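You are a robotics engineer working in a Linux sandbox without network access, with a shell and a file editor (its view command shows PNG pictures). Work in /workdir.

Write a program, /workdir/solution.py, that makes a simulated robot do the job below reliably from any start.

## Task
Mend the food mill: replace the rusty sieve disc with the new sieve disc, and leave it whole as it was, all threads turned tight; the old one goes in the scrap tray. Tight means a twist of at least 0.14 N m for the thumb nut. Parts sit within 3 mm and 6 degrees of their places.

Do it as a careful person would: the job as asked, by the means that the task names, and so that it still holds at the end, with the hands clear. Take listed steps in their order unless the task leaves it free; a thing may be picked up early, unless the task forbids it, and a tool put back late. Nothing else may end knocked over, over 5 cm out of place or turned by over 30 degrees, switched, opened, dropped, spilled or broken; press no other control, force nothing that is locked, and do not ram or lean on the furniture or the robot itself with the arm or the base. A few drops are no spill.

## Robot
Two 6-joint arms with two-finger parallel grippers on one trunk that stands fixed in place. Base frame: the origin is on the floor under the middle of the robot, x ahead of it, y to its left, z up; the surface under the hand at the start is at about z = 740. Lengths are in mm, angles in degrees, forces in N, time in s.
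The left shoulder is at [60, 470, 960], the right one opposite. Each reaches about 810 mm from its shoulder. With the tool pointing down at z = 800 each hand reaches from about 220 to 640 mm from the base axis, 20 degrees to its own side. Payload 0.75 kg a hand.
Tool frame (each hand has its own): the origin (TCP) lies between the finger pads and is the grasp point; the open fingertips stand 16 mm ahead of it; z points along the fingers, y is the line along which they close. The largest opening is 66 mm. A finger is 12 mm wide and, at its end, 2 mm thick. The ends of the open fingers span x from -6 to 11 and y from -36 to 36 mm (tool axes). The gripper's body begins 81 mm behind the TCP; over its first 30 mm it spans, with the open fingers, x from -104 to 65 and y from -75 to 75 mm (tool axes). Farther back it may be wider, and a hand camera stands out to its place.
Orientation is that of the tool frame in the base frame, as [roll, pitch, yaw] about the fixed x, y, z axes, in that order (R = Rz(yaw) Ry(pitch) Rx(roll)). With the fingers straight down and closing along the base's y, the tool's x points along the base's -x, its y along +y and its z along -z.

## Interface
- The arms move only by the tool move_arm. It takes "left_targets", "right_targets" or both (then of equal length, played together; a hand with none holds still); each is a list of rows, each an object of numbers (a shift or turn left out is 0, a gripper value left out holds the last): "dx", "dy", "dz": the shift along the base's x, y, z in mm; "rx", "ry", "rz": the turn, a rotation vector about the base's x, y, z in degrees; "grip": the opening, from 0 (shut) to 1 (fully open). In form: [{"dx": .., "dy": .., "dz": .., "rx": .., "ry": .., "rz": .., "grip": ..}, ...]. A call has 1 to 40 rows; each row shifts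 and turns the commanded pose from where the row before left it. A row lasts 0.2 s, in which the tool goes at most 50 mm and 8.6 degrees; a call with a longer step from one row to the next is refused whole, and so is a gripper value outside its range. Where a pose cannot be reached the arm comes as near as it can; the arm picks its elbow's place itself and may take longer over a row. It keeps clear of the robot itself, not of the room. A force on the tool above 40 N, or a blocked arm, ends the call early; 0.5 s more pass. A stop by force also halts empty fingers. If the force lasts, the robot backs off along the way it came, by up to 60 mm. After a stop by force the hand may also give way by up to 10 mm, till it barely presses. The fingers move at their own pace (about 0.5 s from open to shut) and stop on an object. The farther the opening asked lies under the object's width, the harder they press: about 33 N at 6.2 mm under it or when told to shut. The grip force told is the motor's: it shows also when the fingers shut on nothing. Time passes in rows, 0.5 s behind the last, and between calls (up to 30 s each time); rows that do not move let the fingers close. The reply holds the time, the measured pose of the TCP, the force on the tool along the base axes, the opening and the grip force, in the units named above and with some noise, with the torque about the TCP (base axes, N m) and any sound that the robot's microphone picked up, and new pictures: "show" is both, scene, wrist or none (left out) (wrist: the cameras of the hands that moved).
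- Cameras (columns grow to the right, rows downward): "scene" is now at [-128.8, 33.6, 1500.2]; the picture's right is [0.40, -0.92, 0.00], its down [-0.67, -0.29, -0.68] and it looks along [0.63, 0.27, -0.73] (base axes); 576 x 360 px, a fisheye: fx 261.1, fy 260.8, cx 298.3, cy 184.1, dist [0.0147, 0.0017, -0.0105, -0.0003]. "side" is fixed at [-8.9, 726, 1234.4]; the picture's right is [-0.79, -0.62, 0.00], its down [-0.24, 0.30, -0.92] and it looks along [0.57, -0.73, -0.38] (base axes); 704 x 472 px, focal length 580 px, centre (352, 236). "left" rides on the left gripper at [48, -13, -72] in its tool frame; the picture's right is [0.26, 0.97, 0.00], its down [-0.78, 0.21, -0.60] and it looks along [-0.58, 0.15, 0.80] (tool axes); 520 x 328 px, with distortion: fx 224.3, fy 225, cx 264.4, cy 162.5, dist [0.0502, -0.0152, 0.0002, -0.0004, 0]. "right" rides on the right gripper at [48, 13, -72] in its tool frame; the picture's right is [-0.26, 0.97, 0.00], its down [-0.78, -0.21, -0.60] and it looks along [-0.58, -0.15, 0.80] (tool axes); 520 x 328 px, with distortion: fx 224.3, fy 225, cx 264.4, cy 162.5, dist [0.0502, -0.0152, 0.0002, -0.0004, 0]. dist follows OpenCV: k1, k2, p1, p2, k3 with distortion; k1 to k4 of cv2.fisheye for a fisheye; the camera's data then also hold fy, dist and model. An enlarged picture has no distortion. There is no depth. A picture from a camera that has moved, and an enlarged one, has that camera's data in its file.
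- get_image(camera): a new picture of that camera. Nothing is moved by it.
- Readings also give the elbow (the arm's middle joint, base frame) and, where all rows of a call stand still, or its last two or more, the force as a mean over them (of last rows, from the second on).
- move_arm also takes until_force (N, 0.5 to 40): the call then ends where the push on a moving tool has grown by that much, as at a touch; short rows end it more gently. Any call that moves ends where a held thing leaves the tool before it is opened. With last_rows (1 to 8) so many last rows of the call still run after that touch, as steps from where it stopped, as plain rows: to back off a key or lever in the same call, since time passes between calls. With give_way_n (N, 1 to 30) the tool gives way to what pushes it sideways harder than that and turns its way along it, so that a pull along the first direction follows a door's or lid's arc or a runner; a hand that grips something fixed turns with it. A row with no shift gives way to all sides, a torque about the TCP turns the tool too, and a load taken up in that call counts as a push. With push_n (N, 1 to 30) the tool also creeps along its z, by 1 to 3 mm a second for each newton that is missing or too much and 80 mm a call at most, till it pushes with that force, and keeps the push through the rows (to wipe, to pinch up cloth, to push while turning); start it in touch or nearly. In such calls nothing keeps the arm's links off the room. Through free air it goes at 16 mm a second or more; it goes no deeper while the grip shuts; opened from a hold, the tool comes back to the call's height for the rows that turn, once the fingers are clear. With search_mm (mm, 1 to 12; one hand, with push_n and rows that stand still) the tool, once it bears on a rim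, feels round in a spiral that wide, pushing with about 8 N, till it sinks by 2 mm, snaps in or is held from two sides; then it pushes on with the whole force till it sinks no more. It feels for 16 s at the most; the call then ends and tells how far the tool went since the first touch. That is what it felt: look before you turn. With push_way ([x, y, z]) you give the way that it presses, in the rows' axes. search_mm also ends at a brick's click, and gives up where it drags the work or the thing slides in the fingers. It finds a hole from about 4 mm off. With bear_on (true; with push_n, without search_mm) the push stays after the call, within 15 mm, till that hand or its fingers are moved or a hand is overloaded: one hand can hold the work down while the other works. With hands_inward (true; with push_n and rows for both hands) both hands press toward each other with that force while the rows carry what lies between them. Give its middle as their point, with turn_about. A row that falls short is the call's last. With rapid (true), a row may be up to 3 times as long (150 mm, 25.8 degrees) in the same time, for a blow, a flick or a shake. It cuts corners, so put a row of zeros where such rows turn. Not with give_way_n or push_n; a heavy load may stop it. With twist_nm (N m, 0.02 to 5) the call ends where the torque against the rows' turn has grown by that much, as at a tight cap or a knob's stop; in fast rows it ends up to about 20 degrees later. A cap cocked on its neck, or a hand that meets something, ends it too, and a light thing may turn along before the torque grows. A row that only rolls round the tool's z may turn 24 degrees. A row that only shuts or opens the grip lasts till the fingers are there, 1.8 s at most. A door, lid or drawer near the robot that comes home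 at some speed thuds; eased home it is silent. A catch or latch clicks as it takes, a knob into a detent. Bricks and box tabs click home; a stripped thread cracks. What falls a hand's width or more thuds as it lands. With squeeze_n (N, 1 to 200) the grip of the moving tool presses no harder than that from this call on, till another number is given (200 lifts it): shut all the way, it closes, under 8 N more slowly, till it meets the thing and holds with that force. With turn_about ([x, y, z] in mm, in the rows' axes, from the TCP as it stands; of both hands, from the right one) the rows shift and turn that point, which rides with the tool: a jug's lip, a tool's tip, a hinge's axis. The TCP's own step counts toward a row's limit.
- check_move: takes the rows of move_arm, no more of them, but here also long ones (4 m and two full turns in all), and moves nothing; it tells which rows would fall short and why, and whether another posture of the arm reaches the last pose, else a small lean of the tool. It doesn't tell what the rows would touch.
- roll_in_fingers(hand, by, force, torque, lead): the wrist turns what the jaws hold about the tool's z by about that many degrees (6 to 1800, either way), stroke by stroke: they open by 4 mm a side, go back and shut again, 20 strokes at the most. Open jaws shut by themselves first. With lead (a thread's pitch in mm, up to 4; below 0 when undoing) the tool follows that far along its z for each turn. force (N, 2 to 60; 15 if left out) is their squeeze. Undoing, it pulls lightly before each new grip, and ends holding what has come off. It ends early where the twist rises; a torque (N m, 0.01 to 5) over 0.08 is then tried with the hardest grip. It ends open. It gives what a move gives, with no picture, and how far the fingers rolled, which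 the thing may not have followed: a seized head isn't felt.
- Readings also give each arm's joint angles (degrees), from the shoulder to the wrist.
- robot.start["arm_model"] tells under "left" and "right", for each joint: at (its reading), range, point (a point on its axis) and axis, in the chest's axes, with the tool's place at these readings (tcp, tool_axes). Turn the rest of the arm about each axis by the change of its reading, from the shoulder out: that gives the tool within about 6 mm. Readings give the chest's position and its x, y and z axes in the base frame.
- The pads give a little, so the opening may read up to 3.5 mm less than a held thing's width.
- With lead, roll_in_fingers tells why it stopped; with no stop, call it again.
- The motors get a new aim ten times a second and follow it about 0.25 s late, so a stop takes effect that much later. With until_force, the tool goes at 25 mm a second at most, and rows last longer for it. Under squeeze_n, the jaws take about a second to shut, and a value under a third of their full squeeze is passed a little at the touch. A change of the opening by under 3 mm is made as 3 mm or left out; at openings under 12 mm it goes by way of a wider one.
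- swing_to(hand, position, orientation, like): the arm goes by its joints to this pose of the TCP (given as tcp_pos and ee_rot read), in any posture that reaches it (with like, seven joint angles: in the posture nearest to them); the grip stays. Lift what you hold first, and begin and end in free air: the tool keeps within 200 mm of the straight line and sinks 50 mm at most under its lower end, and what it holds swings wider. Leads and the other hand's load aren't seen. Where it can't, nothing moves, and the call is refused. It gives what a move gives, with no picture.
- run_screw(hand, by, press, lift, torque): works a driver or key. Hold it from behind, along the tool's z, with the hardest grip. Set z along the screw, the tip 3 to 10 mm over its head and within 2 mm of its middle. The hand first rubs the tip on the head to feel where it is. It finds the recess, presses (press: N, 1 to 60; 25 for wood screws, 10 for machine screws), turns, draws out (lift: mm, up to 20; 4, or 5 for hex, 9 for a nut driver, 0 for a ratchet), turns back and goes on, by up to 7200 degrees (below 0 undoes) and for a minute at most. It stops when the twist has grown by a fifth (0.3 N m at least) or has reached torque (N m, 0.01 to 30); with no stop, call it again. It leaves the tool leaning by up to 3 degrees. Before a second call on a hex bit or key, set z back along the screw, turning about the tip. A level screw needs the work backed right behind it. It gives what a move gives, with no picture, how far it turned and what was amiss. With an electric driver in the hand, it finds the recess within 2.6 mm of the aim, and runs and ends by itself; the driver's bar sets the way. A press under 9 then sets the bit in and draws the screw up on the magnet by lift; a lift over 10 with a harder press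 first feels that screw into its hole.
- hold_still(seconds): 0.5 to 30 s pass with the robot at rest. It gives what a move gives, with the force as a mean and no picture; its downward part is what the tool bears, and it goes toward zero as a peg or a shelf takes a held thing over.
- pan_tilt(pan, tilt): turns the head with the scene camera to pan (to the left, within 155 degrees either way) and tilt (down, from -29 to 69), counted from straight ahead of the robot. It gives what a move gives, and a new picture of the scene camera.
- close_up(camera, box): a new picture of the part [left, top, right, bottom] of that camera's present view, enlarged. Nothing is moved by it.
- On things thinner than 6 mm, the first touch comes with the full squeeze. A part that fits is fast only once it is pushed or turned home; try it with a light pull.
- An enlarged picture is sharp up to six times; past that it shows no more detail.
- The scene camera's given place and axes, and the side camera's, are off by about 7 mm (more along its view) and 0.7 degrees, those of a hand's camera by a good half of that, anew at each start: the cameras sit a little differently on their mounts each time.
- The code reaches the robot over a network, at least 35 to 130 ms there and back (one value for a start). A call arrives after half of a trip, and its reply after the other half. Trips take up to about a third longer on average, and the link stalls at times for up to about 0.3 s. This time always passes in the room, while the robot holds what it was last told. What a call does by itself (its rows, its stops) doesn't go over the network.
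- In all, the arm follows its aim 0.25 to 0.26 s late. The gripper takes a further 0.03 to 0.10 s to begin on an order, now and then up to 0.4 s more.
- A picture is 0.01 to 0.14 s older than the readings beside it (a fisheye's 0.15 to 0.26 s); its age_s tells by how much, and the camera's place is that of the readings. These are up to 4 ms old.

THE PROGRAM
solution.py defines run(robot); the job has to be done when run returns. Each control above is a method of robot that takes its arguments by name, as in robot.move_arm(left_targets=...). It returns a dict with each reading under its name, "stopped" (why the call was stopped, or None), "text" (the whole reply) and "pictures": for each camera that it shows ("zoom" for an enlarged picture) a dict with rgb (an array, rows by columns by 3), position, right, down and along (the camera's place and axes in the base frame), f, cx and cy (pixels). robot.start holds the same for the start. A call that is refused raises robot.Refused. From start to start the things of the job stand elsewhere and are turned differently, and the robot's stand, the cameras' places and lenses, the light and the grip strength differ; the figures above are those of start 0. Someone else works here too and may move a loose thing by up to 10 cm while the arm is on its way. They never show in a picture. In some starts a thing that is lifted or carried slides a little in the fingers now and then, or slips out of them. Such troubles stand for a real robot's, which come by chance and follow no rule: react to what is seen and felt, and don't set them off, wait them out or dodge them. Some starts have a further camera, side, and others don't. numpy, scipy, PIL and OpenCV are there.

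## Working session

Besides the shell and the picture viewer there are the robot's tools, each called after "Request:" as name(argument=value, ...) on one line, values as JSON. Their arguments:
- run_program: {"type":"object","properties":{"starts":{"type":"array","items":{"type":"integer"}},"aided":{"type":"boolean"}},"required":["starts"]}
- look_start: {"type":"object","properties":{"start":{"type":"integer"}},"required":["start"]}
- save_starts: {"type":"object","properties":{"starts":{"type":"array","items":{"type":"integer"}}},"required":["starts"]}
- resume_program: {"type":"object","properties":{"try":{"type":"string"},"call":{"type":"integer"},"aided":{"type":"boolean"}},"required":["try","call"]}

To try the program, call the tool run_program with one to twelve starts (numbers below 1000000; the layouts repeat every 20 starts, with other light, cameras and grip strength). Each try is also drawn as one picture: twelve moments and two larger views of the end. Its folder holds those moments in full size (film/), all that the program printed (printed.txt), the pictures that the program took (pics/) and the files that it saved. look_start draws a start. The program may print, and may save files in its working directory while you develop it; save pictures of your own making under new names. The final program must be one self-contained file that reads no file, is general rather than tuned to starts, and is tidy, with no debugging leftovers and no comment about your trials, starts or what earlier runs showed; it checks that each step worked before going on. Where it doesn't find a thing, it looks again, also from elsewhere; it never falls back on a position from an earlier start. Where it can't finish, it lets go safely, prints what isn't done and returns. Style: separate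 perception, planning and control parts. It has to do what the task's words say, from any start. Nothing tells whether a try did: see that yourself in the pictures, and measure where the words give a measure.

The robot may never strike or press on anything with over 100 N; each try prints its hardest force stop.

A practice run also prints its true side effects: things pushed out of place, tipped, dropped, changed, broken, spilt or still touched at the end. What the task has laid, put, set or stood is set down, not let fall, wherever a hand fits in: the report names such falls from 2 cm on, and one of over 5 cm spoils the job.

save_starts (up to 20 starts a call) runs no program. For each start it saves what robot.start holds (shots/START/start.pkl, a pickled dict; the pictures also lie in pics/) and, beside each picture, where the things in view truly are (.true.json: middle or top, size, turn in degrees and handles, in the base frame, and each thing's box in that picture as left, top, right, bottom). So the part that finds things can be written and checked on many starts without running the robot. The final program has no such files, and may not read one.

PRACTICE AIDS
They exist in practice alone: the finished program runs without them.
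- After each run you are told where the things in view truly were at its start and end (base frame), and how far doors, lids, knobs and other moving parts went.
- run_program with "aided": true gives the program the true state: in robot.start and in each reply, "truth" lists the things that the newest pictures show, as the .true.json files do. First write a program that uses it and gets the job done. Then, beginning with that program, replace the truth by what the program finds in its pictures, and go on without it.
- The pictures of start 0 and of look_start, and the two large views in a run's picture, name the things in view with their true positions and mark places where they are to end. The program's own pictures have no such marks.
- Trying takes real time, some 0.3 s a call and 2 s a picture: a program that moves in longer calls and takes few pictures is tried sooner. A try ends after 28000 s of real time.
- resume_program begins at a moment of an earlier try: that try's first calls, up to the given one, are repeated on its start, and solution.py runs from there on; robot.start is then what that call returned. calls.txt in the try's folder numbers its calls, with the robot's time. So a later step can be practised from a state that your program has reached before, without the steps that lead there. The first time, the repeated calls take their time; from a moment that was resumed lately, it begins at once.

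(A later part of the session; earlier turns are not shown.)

```bash
cd /workdir; ls; ls src dev; wc -l src/*.py; cat dev/mk.sh; cat dev/spy.py dev/m_job.py dev/m_drop.py
```

```text
__pycache__
dev
env.sh
pics
runs
shots
solution.py
src
start0
tab.py
dev:
D.pkl
base0.py
cal0.py
cal_s0.pkl
cal_s0.py
dims.py
ed.py
exp1.py
exp10.py
exp11.py
exp12.py
exp13.py
exp2.py
exp3.py
exp4.py
exp5.py
exp6.py
exp7.py
exp8.py
exp9.py
fitdims.py
fric.py
hdr.py
kin0.py
layouts.py
lg.sh
load.py
m_dbg.py
m_drift.py
m_drop.py
m_job.py
m_survey.py
mk.sh
mont.py
mv0.pkl
peer_fn.py
showv.py
spy.py
stiff.py
sv.py
t_fit.py
t_nut.py
t_peer0.py
t_peer1.py
t_peer2.py
t_plan.py
t_right.py
t_route.py
t_scan.py
views0.pkl

src:
a_geom.py
b_shape.py
c_view.py
d_fit.py
e_plan.py
f_arm.py
g_team.py
h_eyes.py
i_hand.py
j_nut.py
k_job.py
l_run.py
   246 src/a_geom.py
   239 src/b_shape.py
   218 src/c_view.py
   394 src/d_fit.py
   251 src/e_plan.py
   218 src/f_arm.py
    60 src/g_team.py
   214 src/h_eyes.py
   143 src/i_hand.py
   130 src/j_nut.py
   211 src/k_job.py
    13 src/l_run.py
  2337 total
#!/bin/bash
# mk.sh main [resume tuple] [until]
cd /workdir; (cat src/*.py dev/spy.py; echo "RESUME=${2:-None}; UNTIL=${3:-None}"; cat dev/$1.py) > solution.py; python -m py_compile solution.py && python -m pyflakes solution.py 2>/dev/null | head


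# ---------------------------------------------------------------- development only
import pickle, time as _time, os, traceback
np.set_printoptions(precision=2,suppress=True,linewidth=220)
LOG=open('log.txt','w'); DEPTH=[0]; SAVED=[]; CALLS=[0]; TRUTH={}; T0=_time.time(); JOB=[None]
def P(*a): print('%4d %s'%(CALLS[0],'  '*DEPTH[0]),*a,file=LOG,flush=True)
def brief(x):
    if isinstance(x,Thing): return x.name
    if isinstance(x,Arm): return x.side
    if isinstance(x,Exception): return type(x).__name__+' '+str(x)
    if isinstance(x,View): return 'V%s'%getattr(x,'n','?')
    if isinstance(x,np.ndarray) and x.shape==(4,4): return '<%.1f %.1f %.1f y%.1f l%.1f>'%(*x[:3,3],yaw_of(x),lean_of(x))
    if isinstance(x,np.ndarray): return str(x) if x.size<8 else 'arr'
    if isinstance(x,(list,tuple)): return '['+','.join(brief(i) for i in x[:5])+']'
    if isinstance(x,(float,np.floating)): return '%.2f'%x
    if isinstance(x,(int,str,bool,np.bool_,np.integer)) or x is None: return str(x)
    return type(x).__name__
def spy(cls,*names,after=None,quiet=False):
    for name in names:
        def make(f,name):
            def g(self,*a,**k):
                head='%s(%s)'%(name,', '.join(brief(x) for x in ([self] if isinstance(self,Arm) else [])+list(a)))
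                if not quiet: P(head)
                DEPTH[0]+=1
                try: r=f(self,*a,**k)
                except Exception as e:
                    DEPTH[0]-=1; P('!!',name,type(e).__name__,brief(list(e.args))); raise
                DEPTH[0]-=1
                extra=after(self,*a) if after else ''
                if quiet: P(head,'->',brief(r),extra)
                elif r is not None or extra: P('=',name,brief(r),extra)
                return r
            return g
        if hasattr(cls,name): setattr(cls,name,make(getattr(cls,name),name))
_init=View.__init__
def _vinit(self,picture):
    _init(self,picture)
    if picture.get('_new'):
        picture['_new']=False; self.n=len(SAVED); self.call=CALLS[0]; SAVED.append(self)
View.__init__=_vinit
_fit=fit; LAST=[None]
def fit(shape,guess,views,steps,others=(),tries=2):
    r=_fit(shape,guess,views,steps,others,tries); LAST[0]=(difference(guess,r[0]),r[1])
    name=[t.name for t in JOB[0].scene.things if t.shape is shape] if JOB[0] else []
    if name and QUIET[0]==0:
        for v in views: v.__dict__.setdefault('fits',{})[name[0]]=(guess,r[0],r[1],steps,[([t.name for t in JOB[0].scene.things if t.shape is o[0]][0],o[1]) for o in others])
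    return r
QUIET=[0]
class Robot:
    def __init__(self,robot): self.robot=robot; self.start=robot.start; self.Refused=robot.Refused
    def __getattr__(self,name):
        f=getattr(self.robot,name)
        def g(**k):
            CALLS[0]+=1; r=f(**k)
            for p in (r.get('pictures') or {}).values(): p['_new']=True
            for t in r.get('truth') or []: TRUTH.setdefault(t['name'],{}).update(t,call=CALLS[0])
            if r.get('stopped'): P('STOP',name,r['stopped'])
            if r.get('sound'): P('SOUND',r['sound'])
            return r
        return g
def tell(*names):
    out=[]
    for n,t in TRUTH.items():
        if any(k in n for k in names) and t['call']>CALLS[0]-12: out.append('%s %s y%s t%s'%(n.split()[-1] if 'rusty' not in n else 'rusty',[int(v) for v in t.get('centre') or t.get('top')],t.get('yaw'),t.get('tilt')))
    return ' T: '+'; '.join(out) if out else ''
def save_views():
    out=[]
    for v in SAVED:
        d={k:x for k,x in v.__dict__.items() if k not in('hands','tensor','rgb')}; d['hand_poses']=[t for _,t in v.hands]
        d['png']=cv2.imencode('.png',np.ascontiguousarray(v.rgb))[1]; out.append(d)
    pickle.dump(out,open('views.pkl','wb'))
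STATES={}
def checkpoint(job,name):
    STATES[CALLS[0]]=dict(name=name,things={t.name:{k:v for k,v in t.__dict__.items() if k in('pose','in_mill','yaw_in_mill')} for t in job.scene.things},
        arms=[dict(chain=dict(a.chain.__dict__),aim=a.aim.copy(),trim=a.trim.copy(),bias=a.bias.copy(),grasp=a.grasp,load=a.load and a.load.name) for a in job.team.arms])
    pickle.dump(STATES,open('states.pkl','wb')); P('CHECKPOINT',name,'%.0fs'%(_time.time()-T0))
def restore(robot,run,call):
    s=int(run.split('start')[1]); st=pickle.load(open('/workdir/shots/%d/start.pkl'%(s%20),'rb')); state=pickle.load(open('/workdir/runs/%s/states.pkl'%run,'rb'))[call]
    CALLS[0]=call; r=robot.hold_still(seconds=.5); st.update({k:v for k,v in r.items() if k not in('pictures','chest position','chest axes')})
    st['pictures']={c:robot.get_image(camera=c)['pictures'][c] for c in('left','right')}
    robot.start=st; job=Job(robot); by={t.name:t for t in job.scene.things}
    for n,d in state['things'].items(): by[n].__dict__.update(d)
    for a,d in zip(job.team.arms,state['arms']):
        a.chain.__dict__.update(d['chain']); a.aim,a.trim,a.bias,a.grasp=d['aim'],d['trim'],d['bias'],d['grasp']; a.load=by.get(d['load']); a.take(r)
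    return job
def guarded(f):
    try: f()
    except Exception: P(traceback.format_exc()); print(traceback.format_exc()[-600:])
    finally: save_views(); P('END %.0fs'%(_time.time()-T0))
TURN=NutDriver.turn_to
spy(Scene,'refit',quiet=True,after=lambda s,t,*a:'s%.2f d%s %s'%(LAST[0][1],LAST[0][0],brief(t.pose)))
spy(Scene,'anchor',quiet=True,after=lambda s,*a:'s%.2f d%s'%(LAST[0][1],LAST[0][0][:3]))
spy(Eyes,'survey','calibrate','inspect','find','post')
spy(Eyes,"sightings","fit_on_spindle",quiet=True)
spy(Arm,'grip','press','lower',quiet=True,after=lambda s,*a:'F%s'%s.force)
spy(Arm,'settle',quiet=True,after=lambda s,t,*a:str(s.error(t)))
_cal=calibrate
def calibrate(chains,views):
    r=_cal(chains,views); P('calibrated',len(views),r,*[c.errors for c in chains.values()]); return r
spy(Handler,'swing_crank','pick','put_down','align','thread_on','locate','feel_grip',after=lambda s,*a:'')
spy(Handler,'withdraw','lift',quiet=True,after=lambda s,arm,*a:'F%s'%arm.force)
spy(NutDriver,'unscrew','approach','screw_on','creep')
spy(NutDriver,'turn_to',quiet=True,after=lambda s,*a:'az%.1f F%s Tz%.2f'%(s.azimuth,s.arm.force,s.arm.torque[2]))
spy(NutDriver,'measure',quiet=True,after=lambda s,*a:tell('bowl','nut','crank'))
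spy(Job,'recover','set_up','finish','abandon')
spy(Job,'take','lay_aside','scrap','remove','install',after=lambda s,*a:tell(*([a[0].name.split()[-1]] if a and isinstance(a[0],Thing) else []),'bowl'))
def verbose():
    _send=Arm.send
    def send(self,rows,**o):
        a0=self.q; r=_send(self,rows,**o)
        P('send',self.side,len(rows),'q',self.q.round(1),'res',self.aim_for(self.q)-self.aim,'trim',self.trim,'F',self.force,'T',self.torque,[l for l in self.reply['text'].split('\n') if 'short' in l or 'reach' in l or 'near' in l]); return r
    Arm.send=send
def run(robot):
    robot=Robot(robot); job=JOB[0]=restore(robot,*RESUME[:2]) if RESUME else Job(robot); todo=job.steps()
    if RESUME: todo=todo[[RESUME[2] in t[0] for t in todo].index(True):]
    if UNTIL: todo=todo[:[UNTIL in t[0] for t in todo].index(True)+1]
    def go():
        for name,*step in todo:
            try: job.insist(*step)
            except (Trouble,robot.Refused) as e:
                print('FAILED',name,e); P('FAILED',name,e); checkpoint(job,'failed'); P(traceback.format_exc()); return job.abandon()
            checkpoint(job,name)
            if name.startswith('put in'): P('OFF',np.array(job.scene.off_seat(step[1])))
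        print('DONE')
    guarded(go)
def run(robot):
    robot=Robot(robot); job=JOB[0]=Job(robot); sc=job.scene; rng=np.random.default_rng(int(abs(robot.start['left_tcp_pos'][0])*10)); DATA=[]
    def peer(tag):
        vs=job.eyes.circle(sc.bowl,4,(55,70)); job.eyes.follow_mill(vs,4)
        DATA.append(dict(tag=tag,views=[v.n for v in vs],truth={n:dict(t) for n,t in TRUTH.items()},call=CALLS[0],things={t.name:(t.pose,t.in_mill) for t in sc.things}))
        pickle.dump(DATA,open('data.pkl','wb')); print(tag,tell('nut','crank','paddle')); checkpoint(job,tag)
    def drop(part,arms=None):
        arm=job.take(part,lambda p:job.easiest(p,arms))
        arm.follow(straight(arm.chain,arm.q,rng.uniform(0,15)*UP+rng.uniform(8,45)*unit(unit((arm.chain.shoulder-arm.tool[:3,3])*(1,1,0))+rng.normal(size=3)*(.7,.7,0))))
        arm.load=None; arm.grip(OPEN); part.pose=None; arm.follow(straight(arm.chain,arm.q,20*UP))
    def go():
        job.insist(job.eyes.survey); job.insist(job.driver.unscrew)
        drop(sc.nut,[job.driver.arm]); peer('nut')
        drop(sc.crank); peer('crank')
        job.insist(job.remove,sc.bridge); peer('nobridge')
        job.insist(job.remove,sc.paddle); peer('nopaddle')
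    guarded(go)
```

```bash
cd /workdir; cat src/k_job.py src/l_run.py
```

```text
# =============================================================================
# The job
# =============================================================================

class Job:
    """The steps of mending the mill. What is due follows from where the things are."""

    MOST_STEPS = 70
    MOST_FAULTS = 4

    def __init__(self, robot):
        self.robot, self.scene = robot, Scene()
        self.team = Team(robot, self.scene)
        self.eyes = Eyes(robot, self.team, self.scene)
        self.handler = Handler(self.team, self.eyes, self.scene)
        self.driver = NutDriver(self.team, self.eyes, self.scene)
        self.surveyed = self.scrapped = self.checked = False

    def due(self):
        """The steps that are left, in their order: (words, function, arguments)."""
        scene = self.scene
        mended = self.scrapped and not scene.old.in_mill
        steps = [(not self.surveyed, "find the things", self.survey)]
        steps += [(thing.missing, f"find the {thing.name}", self.recover, thing) for thing in scene.things]
        steps += [(part.astray, f"take the {part.name} out of the bowl", self.rescue, part) for part in scene.parts]
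        steps += [(scene.old.in_mill and part.in_mill, f"take off the {part.name}", self.remove, part)
                  for part in scene.parts[:1:-1]]
        steps += [(not mended, "put the rusty disc in the scrap tray", self.scrap)]
        steps += [(not (mended and scene.seated(part)) or self.team.holder(part),
                   f"put on the {part.name}", self.install, part) for part in scene.parts[1:]]
        steps += [(not self.driver.tight, "turn the thumb nut tight", self.tighten),
                  (not self.checked, "check the mill", self.check)]
        return [step[1:] for step in steps if step[0]]

    def mend(self):
        """Does what is due until nothing is. What moves or slips is looked for and taken up again."""
        faults = 0
        for _ in range(self.MOST_STEPS):
            if not self.due():
                return self.team.rest()
            _, step, *things = self.due()[0]
            try:
                step(*things)
            except Lost as lost:
                lost.thing.missing = True
            except (Trouble, self.robot.Refused):
                faults += 1
                if faults == self.MOST_FAULTS:
                    raise
                self.empty_hands()
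                for thing in (self.scene.bowl, *things):
                    thing.missing = self.surveyed
        raise Trouble("too much went wrong")

    def survey(self):
        self.eyes.survey()
        self.surveyed = True

    def take(self, part, choose):
        """The arm that holds a part; if none does, the one that a function chooses picks it up."""
        if self.team.holder(part):
            return self.team.holder(part)
        for _ in range(4):
            if lean_of(part.pose) < UPRIGHT:
                arm, grasp = choose(part)
                self.handler.pick(arm, part, grasp)
                return arm
            if not self.set_up(part):
                break
        raise Trouble(f"the {part.name} has fallen so that it can't be set up")

    def set_up(self, part):
        """Takes a fallen part out of the bowl, or turns it toward upright; False if no hand can."""
        for arm in self.team.nearest_first(part.pose[:3, 3]):
            plan = righting(arm.chain, self.scene, self.team.things(part), part)
            if plan:
                self.handler.pick(arm, part, plan[0])
                self.handler.put_down(arm, plan[1])
                if not self.eyes.inspect(part):
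                    raise Lost(part)
                return True
        return False

    def easiest(self, part, first=None):
        """An arm and a grasp for an upright part."""
        for arm in sorted(self.team.arms, key=lambda arm: arm is not first):
            options = grasps_for(arm.chain, self.team.things(part), part, standing(part), way_out(self.scene, part))
            if options:
                return arm, options[0][1]
        raise Trouble(f"the {part.name} is out of reach")

    def for_seat(self, part, at):
        """An arm and a grasp that take a part at a pose and also seat it, or None."""
        for arm in self.team.arms:
            grasp = grasp_for_seat(arm.chain, self.team.things(part), self.scene, part, at)
            if grasp is not None:
                return arm, grasp

    def lay_aside(self, arm, near, suits=lambda at: True):
        part = arm.load
        at = next(filter(suits, places_for(arm.chain, self.scene, self.team.things(), part, arm.grasp, near)), None)
        if at is None:
            raise Trouble(f"there is no room for the {part.name}")
        self.handler.put_down(arm, at)

    def remove(self, part):
        """Takes the topmost part off the spindle and lays it beside the mill."""
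        if part is self.scene.nut:
            self.driver.unscrew()
        arm = self.take(part, lambda part: self.easiest(part, self.driver.arm if part is self.scene.nut else None))
        self.lay_aside(arm, self.scene.bowl.pose[:3, 3] + (0, 200 * np.sign(arm.chain.shoulder[1]), 0))

    def scrap(self):
        """Puts the rusty disc in the tray; it goes by way of the bench if it has to change hands."""
        scene, team, old = self.scene, self.team, self.scene.old
        bearer = team.nearest_first(scene.tray.pose[:3, 3])[0]
        arm = self.take(old, lambda part: self.easiest(part, bearer))
        space = team.things()
        value, at = max(((worth(arm.chain, space, old, at, arm.grasp, HOVER), at)
                         for at in alike_poses(old, raised(scene.tray.pose, TRAY_FLOOR))), key=lambda entry: entry[0])
        if value < 0:
            other = team.other(arm)
            self.lay_aside(arm, MIDWAY, lambda at: np.linalg.norm((at[:3, 3] - other.chain.shoulder)[:2]) < 660
                           and grasps_for(other.chain, space, old, at, HOVER))
            return team.retire(arm)
        self.handler.put_down(arm, at, scene.tray)
        self.handler.locate(arm, old, 5)
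        self.scrapped = np.abs(carry(inverse(scene.tray.pose), old.pose[:3, 3])).max() < 20

    def install(self, part):
        """Puts a part on the spindle; first somewhere else, if the hand that can take it can't seat it."""
        scene = self.scene
        if self.uncover(part):
            return
        arm = self.take(part, lambda part: self.for_seat(part, standing(part)) or self.easiest(part))
        value, at = best_seat(arm.chain, self.team.things(), scene, part, arm.grasp)
        if value < 0:
            return self.lay_aside(arm, MIDWAY, lambda at: self.for_seat(part, at))
        part.yaw_in_mill = yaw_of(inverse(scene.bowl.pose) @ at)
        self.handler.thread_on(arm)
        self.handler.withdraw(arm, part)
        self.handler.locate(arm, part, 3)

    def tighten(self):
        """Screws the nut on; one that doesn't get tight on its seat is taken off again."""
        self.driver.screw_on()
        if not self.driver.tight:
            self.remove(self.scene.nut)

    def check(self):
        """Looks the mill over. A crank that the nut has dragged along is turned back, and the nut tried again."""
        scene = self.scene
        for _ in range(14):
            views = self.eyes.confirm(scene.bowl)
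            scene.crank.pose, _ = self.eyes.fit_on_spindle(scene.crank, views)
            twist = scene.off_seat(scene.crank)[3]
            if abs(twist) < 3:
                break
            self.driver.tight = False
            self.handler.swing_crank(twist)
        for part in (scene.bridge, scene.crank, scene.nut):
            if not scene.refit(part, views, freedom(1.5, 6, 3, 4), least=0.25):
                raise Lost(part)
        self.checked = self.driver.tight and all(map(scene.seated, scene.parts[1:]))

    def uncover(self, part):
        """Takes off the topmost part that lies over this one; False if there is none."""
        above = [other for other in self.scene.parts if other.in_mill and other.seat > part.seat]
        if above:
            self.remove(above[-1])
        return bool(above)

    def recover(self, thing):
        """Finds a thing again. A part that is nowhere to be seen may lie in the bowl, under the others."""
        self.clear_hands()
        if not thing.seat:
            self.eyes.confirm(thing)
        elif not (thing.in_mill and self.eyes.on_spindle(thing)) and not self.eyes.find(thing):
            thing.pose, thing.astray = None, False
            if not self.uncover(self.scene.old):
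                raise Trouble(f"the {thing.name} is nowhere to be seen")
            return
        thing.missing = False

    def rescue(self, part):
        """Gets a part out of the bowl, or else takes off what is in the way."""
        if not self.set_up(part):
            part.missing = True
            if not self.uncover(self.scene.old):
                raise Trouble(f"the {part.name} has fallen so that it can't be taken")

    def clear_hands(self):
        """Takes the hands, with what they hold, away from whatever they are near."""
        for arm in self.team.arms:
            if self.team.things().room(arm.bodies(arm.tool)) < 15:
                arm.relax()
                if arm.load:
                    self.handler.lift(arm)
                else:
                    arm.grip(max(arm.opening, self.scene.bridge.width + 10))
                    arm.follow(straight(arm.chain, arm.q, HOVER * UP))

    def empty_hands(self):
        """Sets down what the hands hold, and takes them away."""
        self.clear_hands()
        for arm in self.team.arms:
            if arm.load:
                self.lay_aside(arm, arm.tool[:3, 3])
        self.team.rest()


def run(robot):
    job = Job(robot)
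    try:
        job.mend()
    except (Trouble, robot.Refused) as trouble:
        left = [words for words, *_ in job.due()] or ["take the hands to their rest"]
        print(f"Stopped: {trouble}. Not done: {'; '.join(left)}.")
        try:
            job.empty_hands()
        except (Trouble, robot.Refused) as further:
            print(f"The hands could not be cleared: {further}.")
```

```bash
cd /workdir; cat src/a_geom.py src/b_shape.py
```

```text
import itertools

import cv2
import numpy as np
from scipy.spatial import ConvexHull
from scipy.spatial.transform import Rotation

# =============================================================================
# Geometry. Lengths in mm, angles in degrees, poses are 4 x 4 matrices.
# =============================================================================

BENCH = 740.0                       # height of the bench top
UP = np.array([0.0, 0.0, 1.0])


class Trouble(Exception):
    """A step that could not be done."""


class Lost(Trouble):
    """A thing is not where it was last seen."""

    def __init__(self, thing):
        super().__init__(f"the {thing.name} is not where it was")
        self.thing = thing


class Dropped(Lost):
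    """A part has left the fingers."""


class Stuck(Lost):
    """A part does not come off, or does not go on."""


def turn(vector):
    """Rotation matrix of a rotation vector."""
    return cv2.Rodrigues(np.radians(np.asarray(vector, float)))[0]


def turn_of(matrix):
    """Rotation vector of a rotation matrix."""
    return np.degrees(Rotation.from_matrix(matrix).as_rotvec())


def pose(position=(0, 0, 0), rotation=None):
    result = np.eye(4)
    result[:3, 3] = position
    if rotation is not None:
        result[:3, :3] = rotation
    return result


def upright(x, y, z, yaw=0.0):
    return pose((x, y, z), turn((0, 0, yaw)))


def inverse(t):
    return pose(-t[:3, :3].T @ t[:3, 3], t[:3, :3].T)


def carry(t, points):
    """Points moved by a pose."""
    return np.asarray(points, float) @ t[:3, :3].T + t[:3, 3]


def shifted(t, shift):
    return pose(t[:3, 3] + shift, t[:3, :3])


def raised(t, height):
    return shifted(t, height * UP)


def difference(start, end):
    """Shift and rotation vector, in base axes, from one pose to another."""
    return np.r_[end[:3, 3] - start[:3, 3], turn_of(end[:3, :3] @ start[:3, :3].T)]


def displaced(t, step):
    return pose(t[:3, 3] + step[:3], turn(step[3:]) @ t[:3, :3])


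def yaw_of(t):
    return np.degrees(np.arctan2(t[1, 0], t[0, 0]))


def lean_of(t):
    return np.degrees(np.arccos(np.clip(t[2, 2], -1, 1)))


def wrap(angle, period=360.0):
    return (angle + period / 2) % period - period / 2


def heading(azimuth):
    return np.array([np.cos(np.radians(azimuth)), np.sin(np.radians(azimuth)), 0.0])


def azimuth_of(vector):
    return np.degrees(np.arctan2(vector[1], vector[0]))


def unit(vectors):
    return vectors / np.maximum(np.linalg.norm(vectors, axis=-1, keepdims=True), 1e-9)


def hand_axes(azimuth, tilt, roll=0.0):
    """Tool axes with the fingers leaning from straight down toward an azimuth.

    Without roll the hand's camera hangs on the lower side, looking that way.
    """
    return (turn((0, 0, azimuth)) @ turn((0, -tilt, 0)) @ np.diag([-1.0, 1.0, -1.0])
            @ turn((0, 0, roll)))


def picture_pose(picture):
    axes = np.array([picture["right"], picture["down"], picture["along"]], float).T
    return pose(picture["position"], Rotation.from_matrix(axes).as_matrix())


def cross_matrix(v):
    """For rows of vectors, the matrices that take the cross product with them."""
    return np.cross(v[:, None, :], -np.eye(3))


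class Chain:
    """Kinematics of one arm: as the motors read it, and as calibrated."""

    JOINTS = [0, 1, 3, 4, 5, 6]
    # Calibration: joint zeros (6), base shift (3) and tilt (2), camera shift and turn (6).
    SPREAD = np.array([1.5, 1.5, 1.5, 3, 3, 3, 3, 3, 10, 1, 1, 3, 3, 3, 0.3, 0.3, 0.3])

    def __init__(self, start, side):
        model = start["arm_model"][side]
        chest = pose(start["chest position"],
                     Rotation.from_matrix(np.array(start["chest axes"]).T).as_matrix())
        self.at = np.array(model["at"])[self.JOINTS]
        self.limits = np.array(model["range"])[self.JOINTS] + (5, -5)
        self.points = carry(chest, np.array(model["point"])[self.JOINTS])
        self.axes = unit(np.array(model["axis"])[self.JOINTS] @ chest[:3, :3].T)
        axes = Rotation.from_matrix(np.array(model["tool_axes"]).T).as_matrix()
        self.home = chest @ pose(model["tcp"], axes)
        self.shoulder = self.points[1]
        self.errors = np.zeros(len(self.SPREAD))
        self.read_mount = inverse(self.home) @ picture_pose(start["pictures"][side])
        self.camera_bias = np.zeros(3)      # of the pictures' positions against the readings

    def forward(self, q):
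        """Tool pose, joint points and joint axes as the motors read them."""
        t = np.eye(4)
        points, axes = np.empty((6, 3)), np.empty((6, 3))
        for i in range(6):
            points[i] = t[:3, :3] @ self.points[i] + t[:3, 3]
            axes[i] = t[:3, :3] @ self.axes[i]
            r = turn(self.axes[i] * (q[i] - self.at[i]))
            t = t @ pose(self.points[i] - r @ self.points[i], r)
        return t @ self.home, points, axes

    def read_pose(self, q):
        return self.forward(q)[0]

    def jacobian(self, q):
        """The read tool pose, and its shift and turn for a degree of each joint."""
        tool, points, axes = self.forward(q)
        return tool, np.vstack([np.radians(np.cross(axes, tool[:3, 3] - points)).T, axes.T])

    def fused(self, q, read):
        """Joint readings sharpened by the reading of the tool's pose."""
        tool, jacobian = self.jacobian(q)
        weight = np.array([0.1, 0.1, 0.1, 0.07, 0.07, 0.07]) ** -2
        normal = jacobian.T @ (weight[:, None] * jacobian) + np.eye(6) / 0.05 ** 2
        return q + np.linalg.solve(normal, jacobian.T @ (weight * difference(tool, read)))

    def read_joints(self, target, q):
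        """Joint readings near q that go with a read tool pose, or None."""
        q = np.array(q, float)
        for _ in range(25):
            tool, jacobian = self.jacobian(q)
            error = difference(tool, target)
            if np.abs(error).max() < 2e-3:
                return q
            step = np.linalg.solve(jacobian.T @ jacobian + 1e-4 * np.eye(6), jacobian.T @ error)
            q += step * min(1.0, 25 / np.abs(step).max())
        return None

    def base(self, errors):
        tilt = turn((errors[9], errors[10], 0))
        return pose(self.points[0] - tilt @ self.points[0] + errors[6:9], tilt)

    def true_pose(self, q, errors=None):
        errors = self.errors if errors is None else errors
        return self.base(errors) @ self.read_pose(q + errors[:6])

    def true_joints(self, target, q):
        """Joint readings near q at which the tool truly stands at the target, or None."""
        q = self.read_joints(inverse(self.base(self.errors)) @ target, q + self.errors[:6])
        return None if q is None else q - self.errors[:6]

    def mount(self, errors=None):
        """The camera's true pose in the tool frame."""
        errors = self.errors if errors is None else errors
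        return self.read_mount @ pose(errors[11:14], turn(errors[14:17]))

    def true_camera(self, q, read_camera, errors=None):
        """Where the camera truly was for a picture taken at about these joint readings."""
        read_tool = shifted(read_camera, -self.camera_bias) @ inverse(self.read_mount)
        return self.true_pose(q, errors) @ inverse(self.read_pose(q)) @ read_tool @ self.mount(errors)

    def learn_read_mount(self, views):
        """Averages how the pictures' poses sit against the readings."""
        tools = [self.read_pose(view.q) for view in views]
        terms = np.vstack([np.c_[tool[:3, :3], np.eye(3)] for tool in tools])
        gaps = np.concatenate([view.read_pose[:3, 3] - tool[:3, 3] for view, tool in zip(views, tools)])
        offsets = np.linalg.lstsq(terms, gaps, rcond=None)[0]
        axes = Rotation.from_matrix([tool[:3, :3].T @ view.read_pose[:3, :3]
                                     for view, tool in zip(views, tools)]).mean()
        self.read_mount, self.camera_bias = pose(offsets[:3], axes.as_matrix()), offsets[3:]

    def posture(self, target):
        """Elbow-up joint readings for a true tool pose, or None where it is out of reach."""
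        wrist = carry(target, (0, 0, -200)) - self.shoulder
        span = np.linalg.norm(wrist)
        if not 200 < span < 604:
            return None
        bend = 2 * np.degrees(np.arccos(span / 606))
        rise = np.degrees(np.arcsin(wrist[2] / span))
        swing = self.axes[0][2] * azimuth_of(wrist)
        q = np.array([swing, 78.7 - rise - bend / 2, bend + 11.3, 0.0, 45.0, 0.0])
        tool, _, axes = self.forward(q)
        forearm, fingers = axes[3], target[:3, 2]
        if forearm @ (tool[:3, 3] - self.shoulder) < 0:
            forearm = -forearm
        hinge = unit(np.cross(forearm, fingers))
        q[3] = np.degrees(np.arctan2(np.cross(axes[4], hinge) @ axes[3], axes[4] @ hinge))
        q[4] = np.degrees(np.arccos(np.clip(forearm @ fingers, -1, 1)))
        tool, _, axes = self.forward(q)
        q[5] = turn_of(target[:3, :3] @ tool[:3, :3].T) @ axes[5]
        return self.true_joints(target, q)

    def room(self, q):
        """Degrees left to the nearest joint limit or stretched-out posture."""
        if q is None:
            return -1.0
        return min((q - self.limits[:, 0]).min(), (self.limits[:, 1] - q).min(),
                   q[2] - 22, q[4] - 12, 100 - abs(q[3]))


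# =============================================================================
# Shapes: things as sets of convex solids
# =============================================================================

RIM, SHOULDER, TIP = 92.0, 145.5, 162.8     # the bowl's rim; where the spindle's thread begins and ends
TRAY_FLOOR = 4.0
KNOB, KNOB_WIDTH = (57, 0, 28), 21.6        # the crank's knob, in the crank's frame


class Solid:
    """A convex body, with points along its edges. A hollow one is open at the top."""

    def __init__(self, corners, step=3.0, hollow=False):
        hull = ConvexHull(corners)
        self.corners = hull.points[hull.vertices]
        self.planes = np.unique(hull.equations.round(4), axis=0)
        self.hollow = hollow
        normals, self.samples = hull.equations[:, :3], []
        for face, (triangle, neighbours) in enumerate(zip(hull.simplices, hull.neighbors)):
            for k, other in enumerate(neighbours):
                if other > face and normals[face] @ normals[other] < 0.9999:
                    a, b = hull.points[np.delete(triangle, k)]
                    count = int(np.linalg.norm(b - a) / step) + 1
                    self.samples += [[a + (b - a) * (i + 0.5) / count, (b - a) / count,
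                                      normals[face], normals[other]] for i in range(count)]

    def depth(self, points):
        """How far the points lie inside; negative outside."""
        return -(points @ self.planes[:, :3].T + self.planes[:, 3]).max(-1)

    def hides(self, eye, points, margin):
        """Whether the solid, grown by the margin, lies between the eye and each point."""
        near = points @ self.planes[:, :3].T + self.planes[:, 3] - margin
        far = self.planes[:, :3] @ eye + self.planes[:, 3] - margin
        crossing = near / np.where(near == far, 1e-9, near - far)
        enters = np.where(near > 0, np.where(far > 0, 2.0, crossing), 0.0).max(1)
        leaves = np.where((far > 0) & (near <= 0), crossing, 1.0)
        hidden = enters < leaves.min(1)
        if self.hollow:
            hidden &= (enters > 0) | (self.planes[leaves.argmin(1), 2] < 0.99)
        return hidden


def lathe(*profile, at=(0, 0), sides=24, **options):
    """A solid of revolution from (radius, height) pairs."""
    circle = np.array([heading(a) for a in np.arange(sides) * 360 / sides])
    return Solid(np.vstack([circle * r + (*at, z) for r, z in profile]), **options)


def box(xs, ys, zs):
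    return np.array([(x, y, z) for x in xs for y in ys for z in zs], float)


def lattice(low, high, spacing):
    """Points evenly spread through a box."""
    axes = [np.arange(a + (b - a) % spacing / 2, b + 1e-6, spacing) for a, b in zip(low, high)]
    return np.stack(np.meshgrid(*axes, indexing="ij"), -1).reshape(-1, 3)


def hoop(radius, height):
    return np.array([radius * heading(a) + height * UP for a in np.linspace(0, 360, int(1.6 * radius))])


def ring(radius, height, **options):
    """A circle on a flat top, or on the foot, such as the edge of a bore."""
    return lathe((radius, height + (0.02 if height else -0.02)), (0, height), **options)


class Shape:
    """A rigid thing in its own frame.

    Its marks hide nothing, its blanks show no edges, and its lining is further points to keep clear of.
    """

    def __init__(self, *solids, marks=(), blanks=(), lining=()):
        self.solids = (*solids, *blanks)
        samples = np.array([sample for solid in (*solids, *marks) for sample in solid.samples])
        self.points, self.spans, self.normals = samples[:, 0], samples[:, 1], samples[:, 2:]
        self.sharp = (self.normals[:, 0] * self.normals[:, 1]).sum(1) < 0.6
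        self.corners = np.vstack([solid.corners for solid in self.solids])
        self.skin = np.vstack([[sample[0] for solid in self.solids for sample in solid.samples], *lining])

    def layer(self, least, most, spacing=3.0):
        """Points on a lattice that lie between two depths inside; negative depths lie outside."""
        points = lattice(self.corners.min(0) + min(least, 0), self.corners.max(0) - min(least, 0), spacing)
        depths = np.max([solid.depth(points) for solid in self.solids], axis=0)
        return points[(depths > least) & (depths < most)]

    def hides(self, eye, points, margin=-0.1):
        hidden = np.zeros(len(points), bool)
        for solid in self.solids:
            hidden[~hidden] = solid.hides(eye, points[~hidden], margin)
        return hidden

    def edges(self, eye):
        """The edge points that an eye sees: place, outward way across, way along, and length."""
        rays = unit(self.points - eye)
        facing = np.einsum("nij,nj->ni", self.normals, rays) < 0
        seen = (facing[:, 0] != facing[:, 1]) | (facing.all(1) & self.sharp)
        seen[seen] = ~self.hides(eye, self.points[seen])
        across = np.cross(self.spans[seen], rays[seen])
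        across *= np.where((across * self.normals[seen].sum(1)).sum(1) < 0, -1, 1)[:, None]
        return self.points[seen], unit(across), unit(self.spans[seen]), np.linalg.norm(across, axis=1)


class Space:
    """The room that some bodies leave, over the bench."""

    def __init__(self, bodies):
        self.points = np.vstack([np.empty((0, 3))] + [carry(at, shape.skin) for shape, at in bodies])

    def room(self, bodies, most=20.0, floor=BENCH):
        """The least gap round some further bodies, as far as it matters."""
        least = most
        for shape, at in bodies:
            least = min(least, carry(at, shape.corners)[:, 2].min() - floor)
            local = carry(inverse(at), self.points)
            local = local[((local > shape.corners.min(0) - most) & (local < shape.corners.max(0) + most)).all(1)]
            if len(local):
                least = min(least, -max(solid.depth(local).max() for solid in shape.solids))
        return least


def finger(side):
    """One finger, with its tip's inner face in the plane y = 0."""
    return Shape(Solid(np.vstack([box((-2, 9), (0, 2), (16,)), box((-27, 28), (3, 27), (-42,)),
                                  box((-20, 20), (5, 27), (-74,))]) * (1, side, 1)))


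OPEN = 66.0                         # the gripper's largest opening
PAD = np.array([1.0, 0.0, 10.0])    # where the pads take a hub, in the tool frame
FINGERS = {side: finger(side) for side in (-1, 1)}
PALM = Shape(Solid(box((-21, 21), (-75, 75), (-96, -74))),
             Solid(box((-39, 28), (-26, 26), (-132, -85))),
             Solid(np.vstack([box((-118, -40), (-25, 25), (-118, -136)), box((-107,), (-25, 25), (-95,))])),
             Solid(np.vstack([box((21, 65), (-24, 24), (-80, -90)), box((55,), (-24, 24), (-69,))])),
             lathe((42, -132), (42, -225), sides=8))


def hand_at(tool, opening):
    """The shapes and poses of a hand: both fingers, then the palm."""
    return [(shape, tool @ pose((0, side * opening / 2, 0))) for side, shape in FINGERS.items()] + [(PALM, tool)]


def inner_radius(height):
    """The radius of the bowl's inside."""
    return 83.85 - 0.536 * (RIM - height)


def bowl_shape():
    peg = np.vstack([box((89.5, 99), (13.6, 19.5), (92, 100.2)), box((92.5, 96), (15.6, 17.5), (103.3,))])
    handle = np.vstack([box((-193, -111), (-11.2, 11.2), (68, 79)), box((-190, -114), (-8.2, 8.2), (65, 82))])
    return Shape(lathe((4, 30), (4, SHOULDER), sides=16),
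                 lathe((2.8, SHOULDER), (2.8, TIP - 0.9), (2.05, TIP), sides=16),
                 Solid(handle, 5), *[Solid(peg * (x, y, 1), 5) for x in (1, -1) for y in (1, -1)],
                 *[lathe((7.6, 0), (7.6, 7.3), at=88 * heading(a)[:2], sides=12) for a in (90, 210, 330)],
                 marks=[ring(radius, RIM, sides=72, step=9) for radius in (83.85, 88.55)],
                 blanks=[lathe((53, 26), (88.4, RIM), sides=36, step=8, hollow=True),
                         *[Solid(box((88 * x, 102 * x), (-20, 20), (88, RIM))) for x in (1, -1)],
                         *[Solid(box((55, 91), (-3, 3), (4, 30)) @ turn((0, 0, -a)), 8) for a in (90, 210, 330)]],
                 lining=[hoop(inner_radius(height), height) for height in np.arange(RIM, 33, -4)])


def tray_shape():
    def square(half, corner, *heights):
        return np.vstack([box((-half, half), (corner - half, half - corner), heights),
                          box((corner - half, half - corner), (-half, half), heights)])
    return Shape(Solid(np.vstack([square(73, 8, 0), square(75, 8, 25)]), 6, hollow=True),
                 marks=[Solid(square(71, 6, 25, 25.02), 6)])


def leaflet_shape():
    def stand(xs):
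        return np.vstack([box(xs, (-96, 96), (0,)), box(xs, (58,), (265,))])
    return Shape(Solid(stand((-210, 210)), 10), blanks=[Solid(stand((x, x + 20)), 10) for x in range(-190, 190, 40)])


def disc_shape():
    return Shape(lathe((53.1, 0), (53.1, 3.1), sides=48, step=8), lathe((10.1, 3.1), (10.1, 26.3)),
                 marks=[ring(5, 26.3)], lining=[hoop(radius, 3.1) for radius in range(14, 54, 4)])


def paddle_shape():
    blade = np.vstack([box((12.6, 51), (-2, 2), (0.5, 10.1)), box((12.6, 26.5), (-2, 2), (29.2,))])
    return Shape(lathe((9.1, 22.7), (9.1, 87.7)), *[Solid(blade @ turn((0, 0, a))) for a in (0, 120, 240)],
                 marks=[ring(5.1, 87.7)])


def bridge_shape():
    return Shape(lathe((15.95, 0), (15.95, 21.9)),
                 *[Solid(box((14.5 * x, 100.6 * x), (-12.75, 12.75), (0.5, 6)), 5) for x in (1, -1)],
                 marks=[ring(10, 21.9)])


def crank_shape():
    return Shape(lathe((11.8, 0), (11.8, 20.5)), Solid(box((10, 65.5), (-6.6, 6.6), (0.6, 5.1))),
                 lathe((6.5, 5.1), (10.8, 17.2), (10.8, 34), (9.6, 36.8), (7.5, 38), at=KNOB[:2]),
                 marks=[ring(4.8, 20.5), ring(4.8, 0)])


def nut_shape():
    return Shape(lathe((14.95, 5.6), (14.95, 15.7)), lathe((7.6, 0), (8.8, 1.2), (8.8, 5.6)),
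                 marks=[ring(3.7, 15.7), ring(3.7, 0)])


class Thing:
    """Something of the job: what it is like, and where it was last seen.

    Its frame lies on its axis at its foot. It looks the same after a turn by its period (0: any
    turn). A part of the mill has a seat (the height of its foot in the mill), and a hub of some
    width that the pads take at the height of its grip; a fallen one may also be taken at its other
    holds. Its bore begins at some height, and has to get past the steps of the spindle.
    """

    def __init__(self, name, shape, colour, period, seat=0, grip=0, width=0, holds=(), bore=0, rest=0,
                 passes=(TIP, SHOULDER)):
        self.name, self.shape, self.colour, self.period = name, shape, colour, period
        self.seat, self.grip, self.width, self.bore, self.rest = seat, grip, width, bore, rest
        self.gates = [height - seat - bore for height in passes]
        self.height = shape.corners[:, 2].max()
        self.radius = np.linalg.norm(shape.corners[:, :2], axis=1).max()
        self.holds = [(0, 0, grip), *holds]
        self.middle = shape.corners.mean(0)
        self.core = shape.layer(0.5, np.inf, 2.0) if seat else None
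        self.pose = None
        self.missing = False                # it has to be looked for
        self.in_mill = False                # it is on the spindle
        self.astray = False                 # it lies loose in or on the bowl
        self.yaw_in_mill = 0.0

    @property
    def placed(self):
        return self.shape, self.pose

    @property
    def outline(self):
        return carry(self.pose, self.shape.corners)
```

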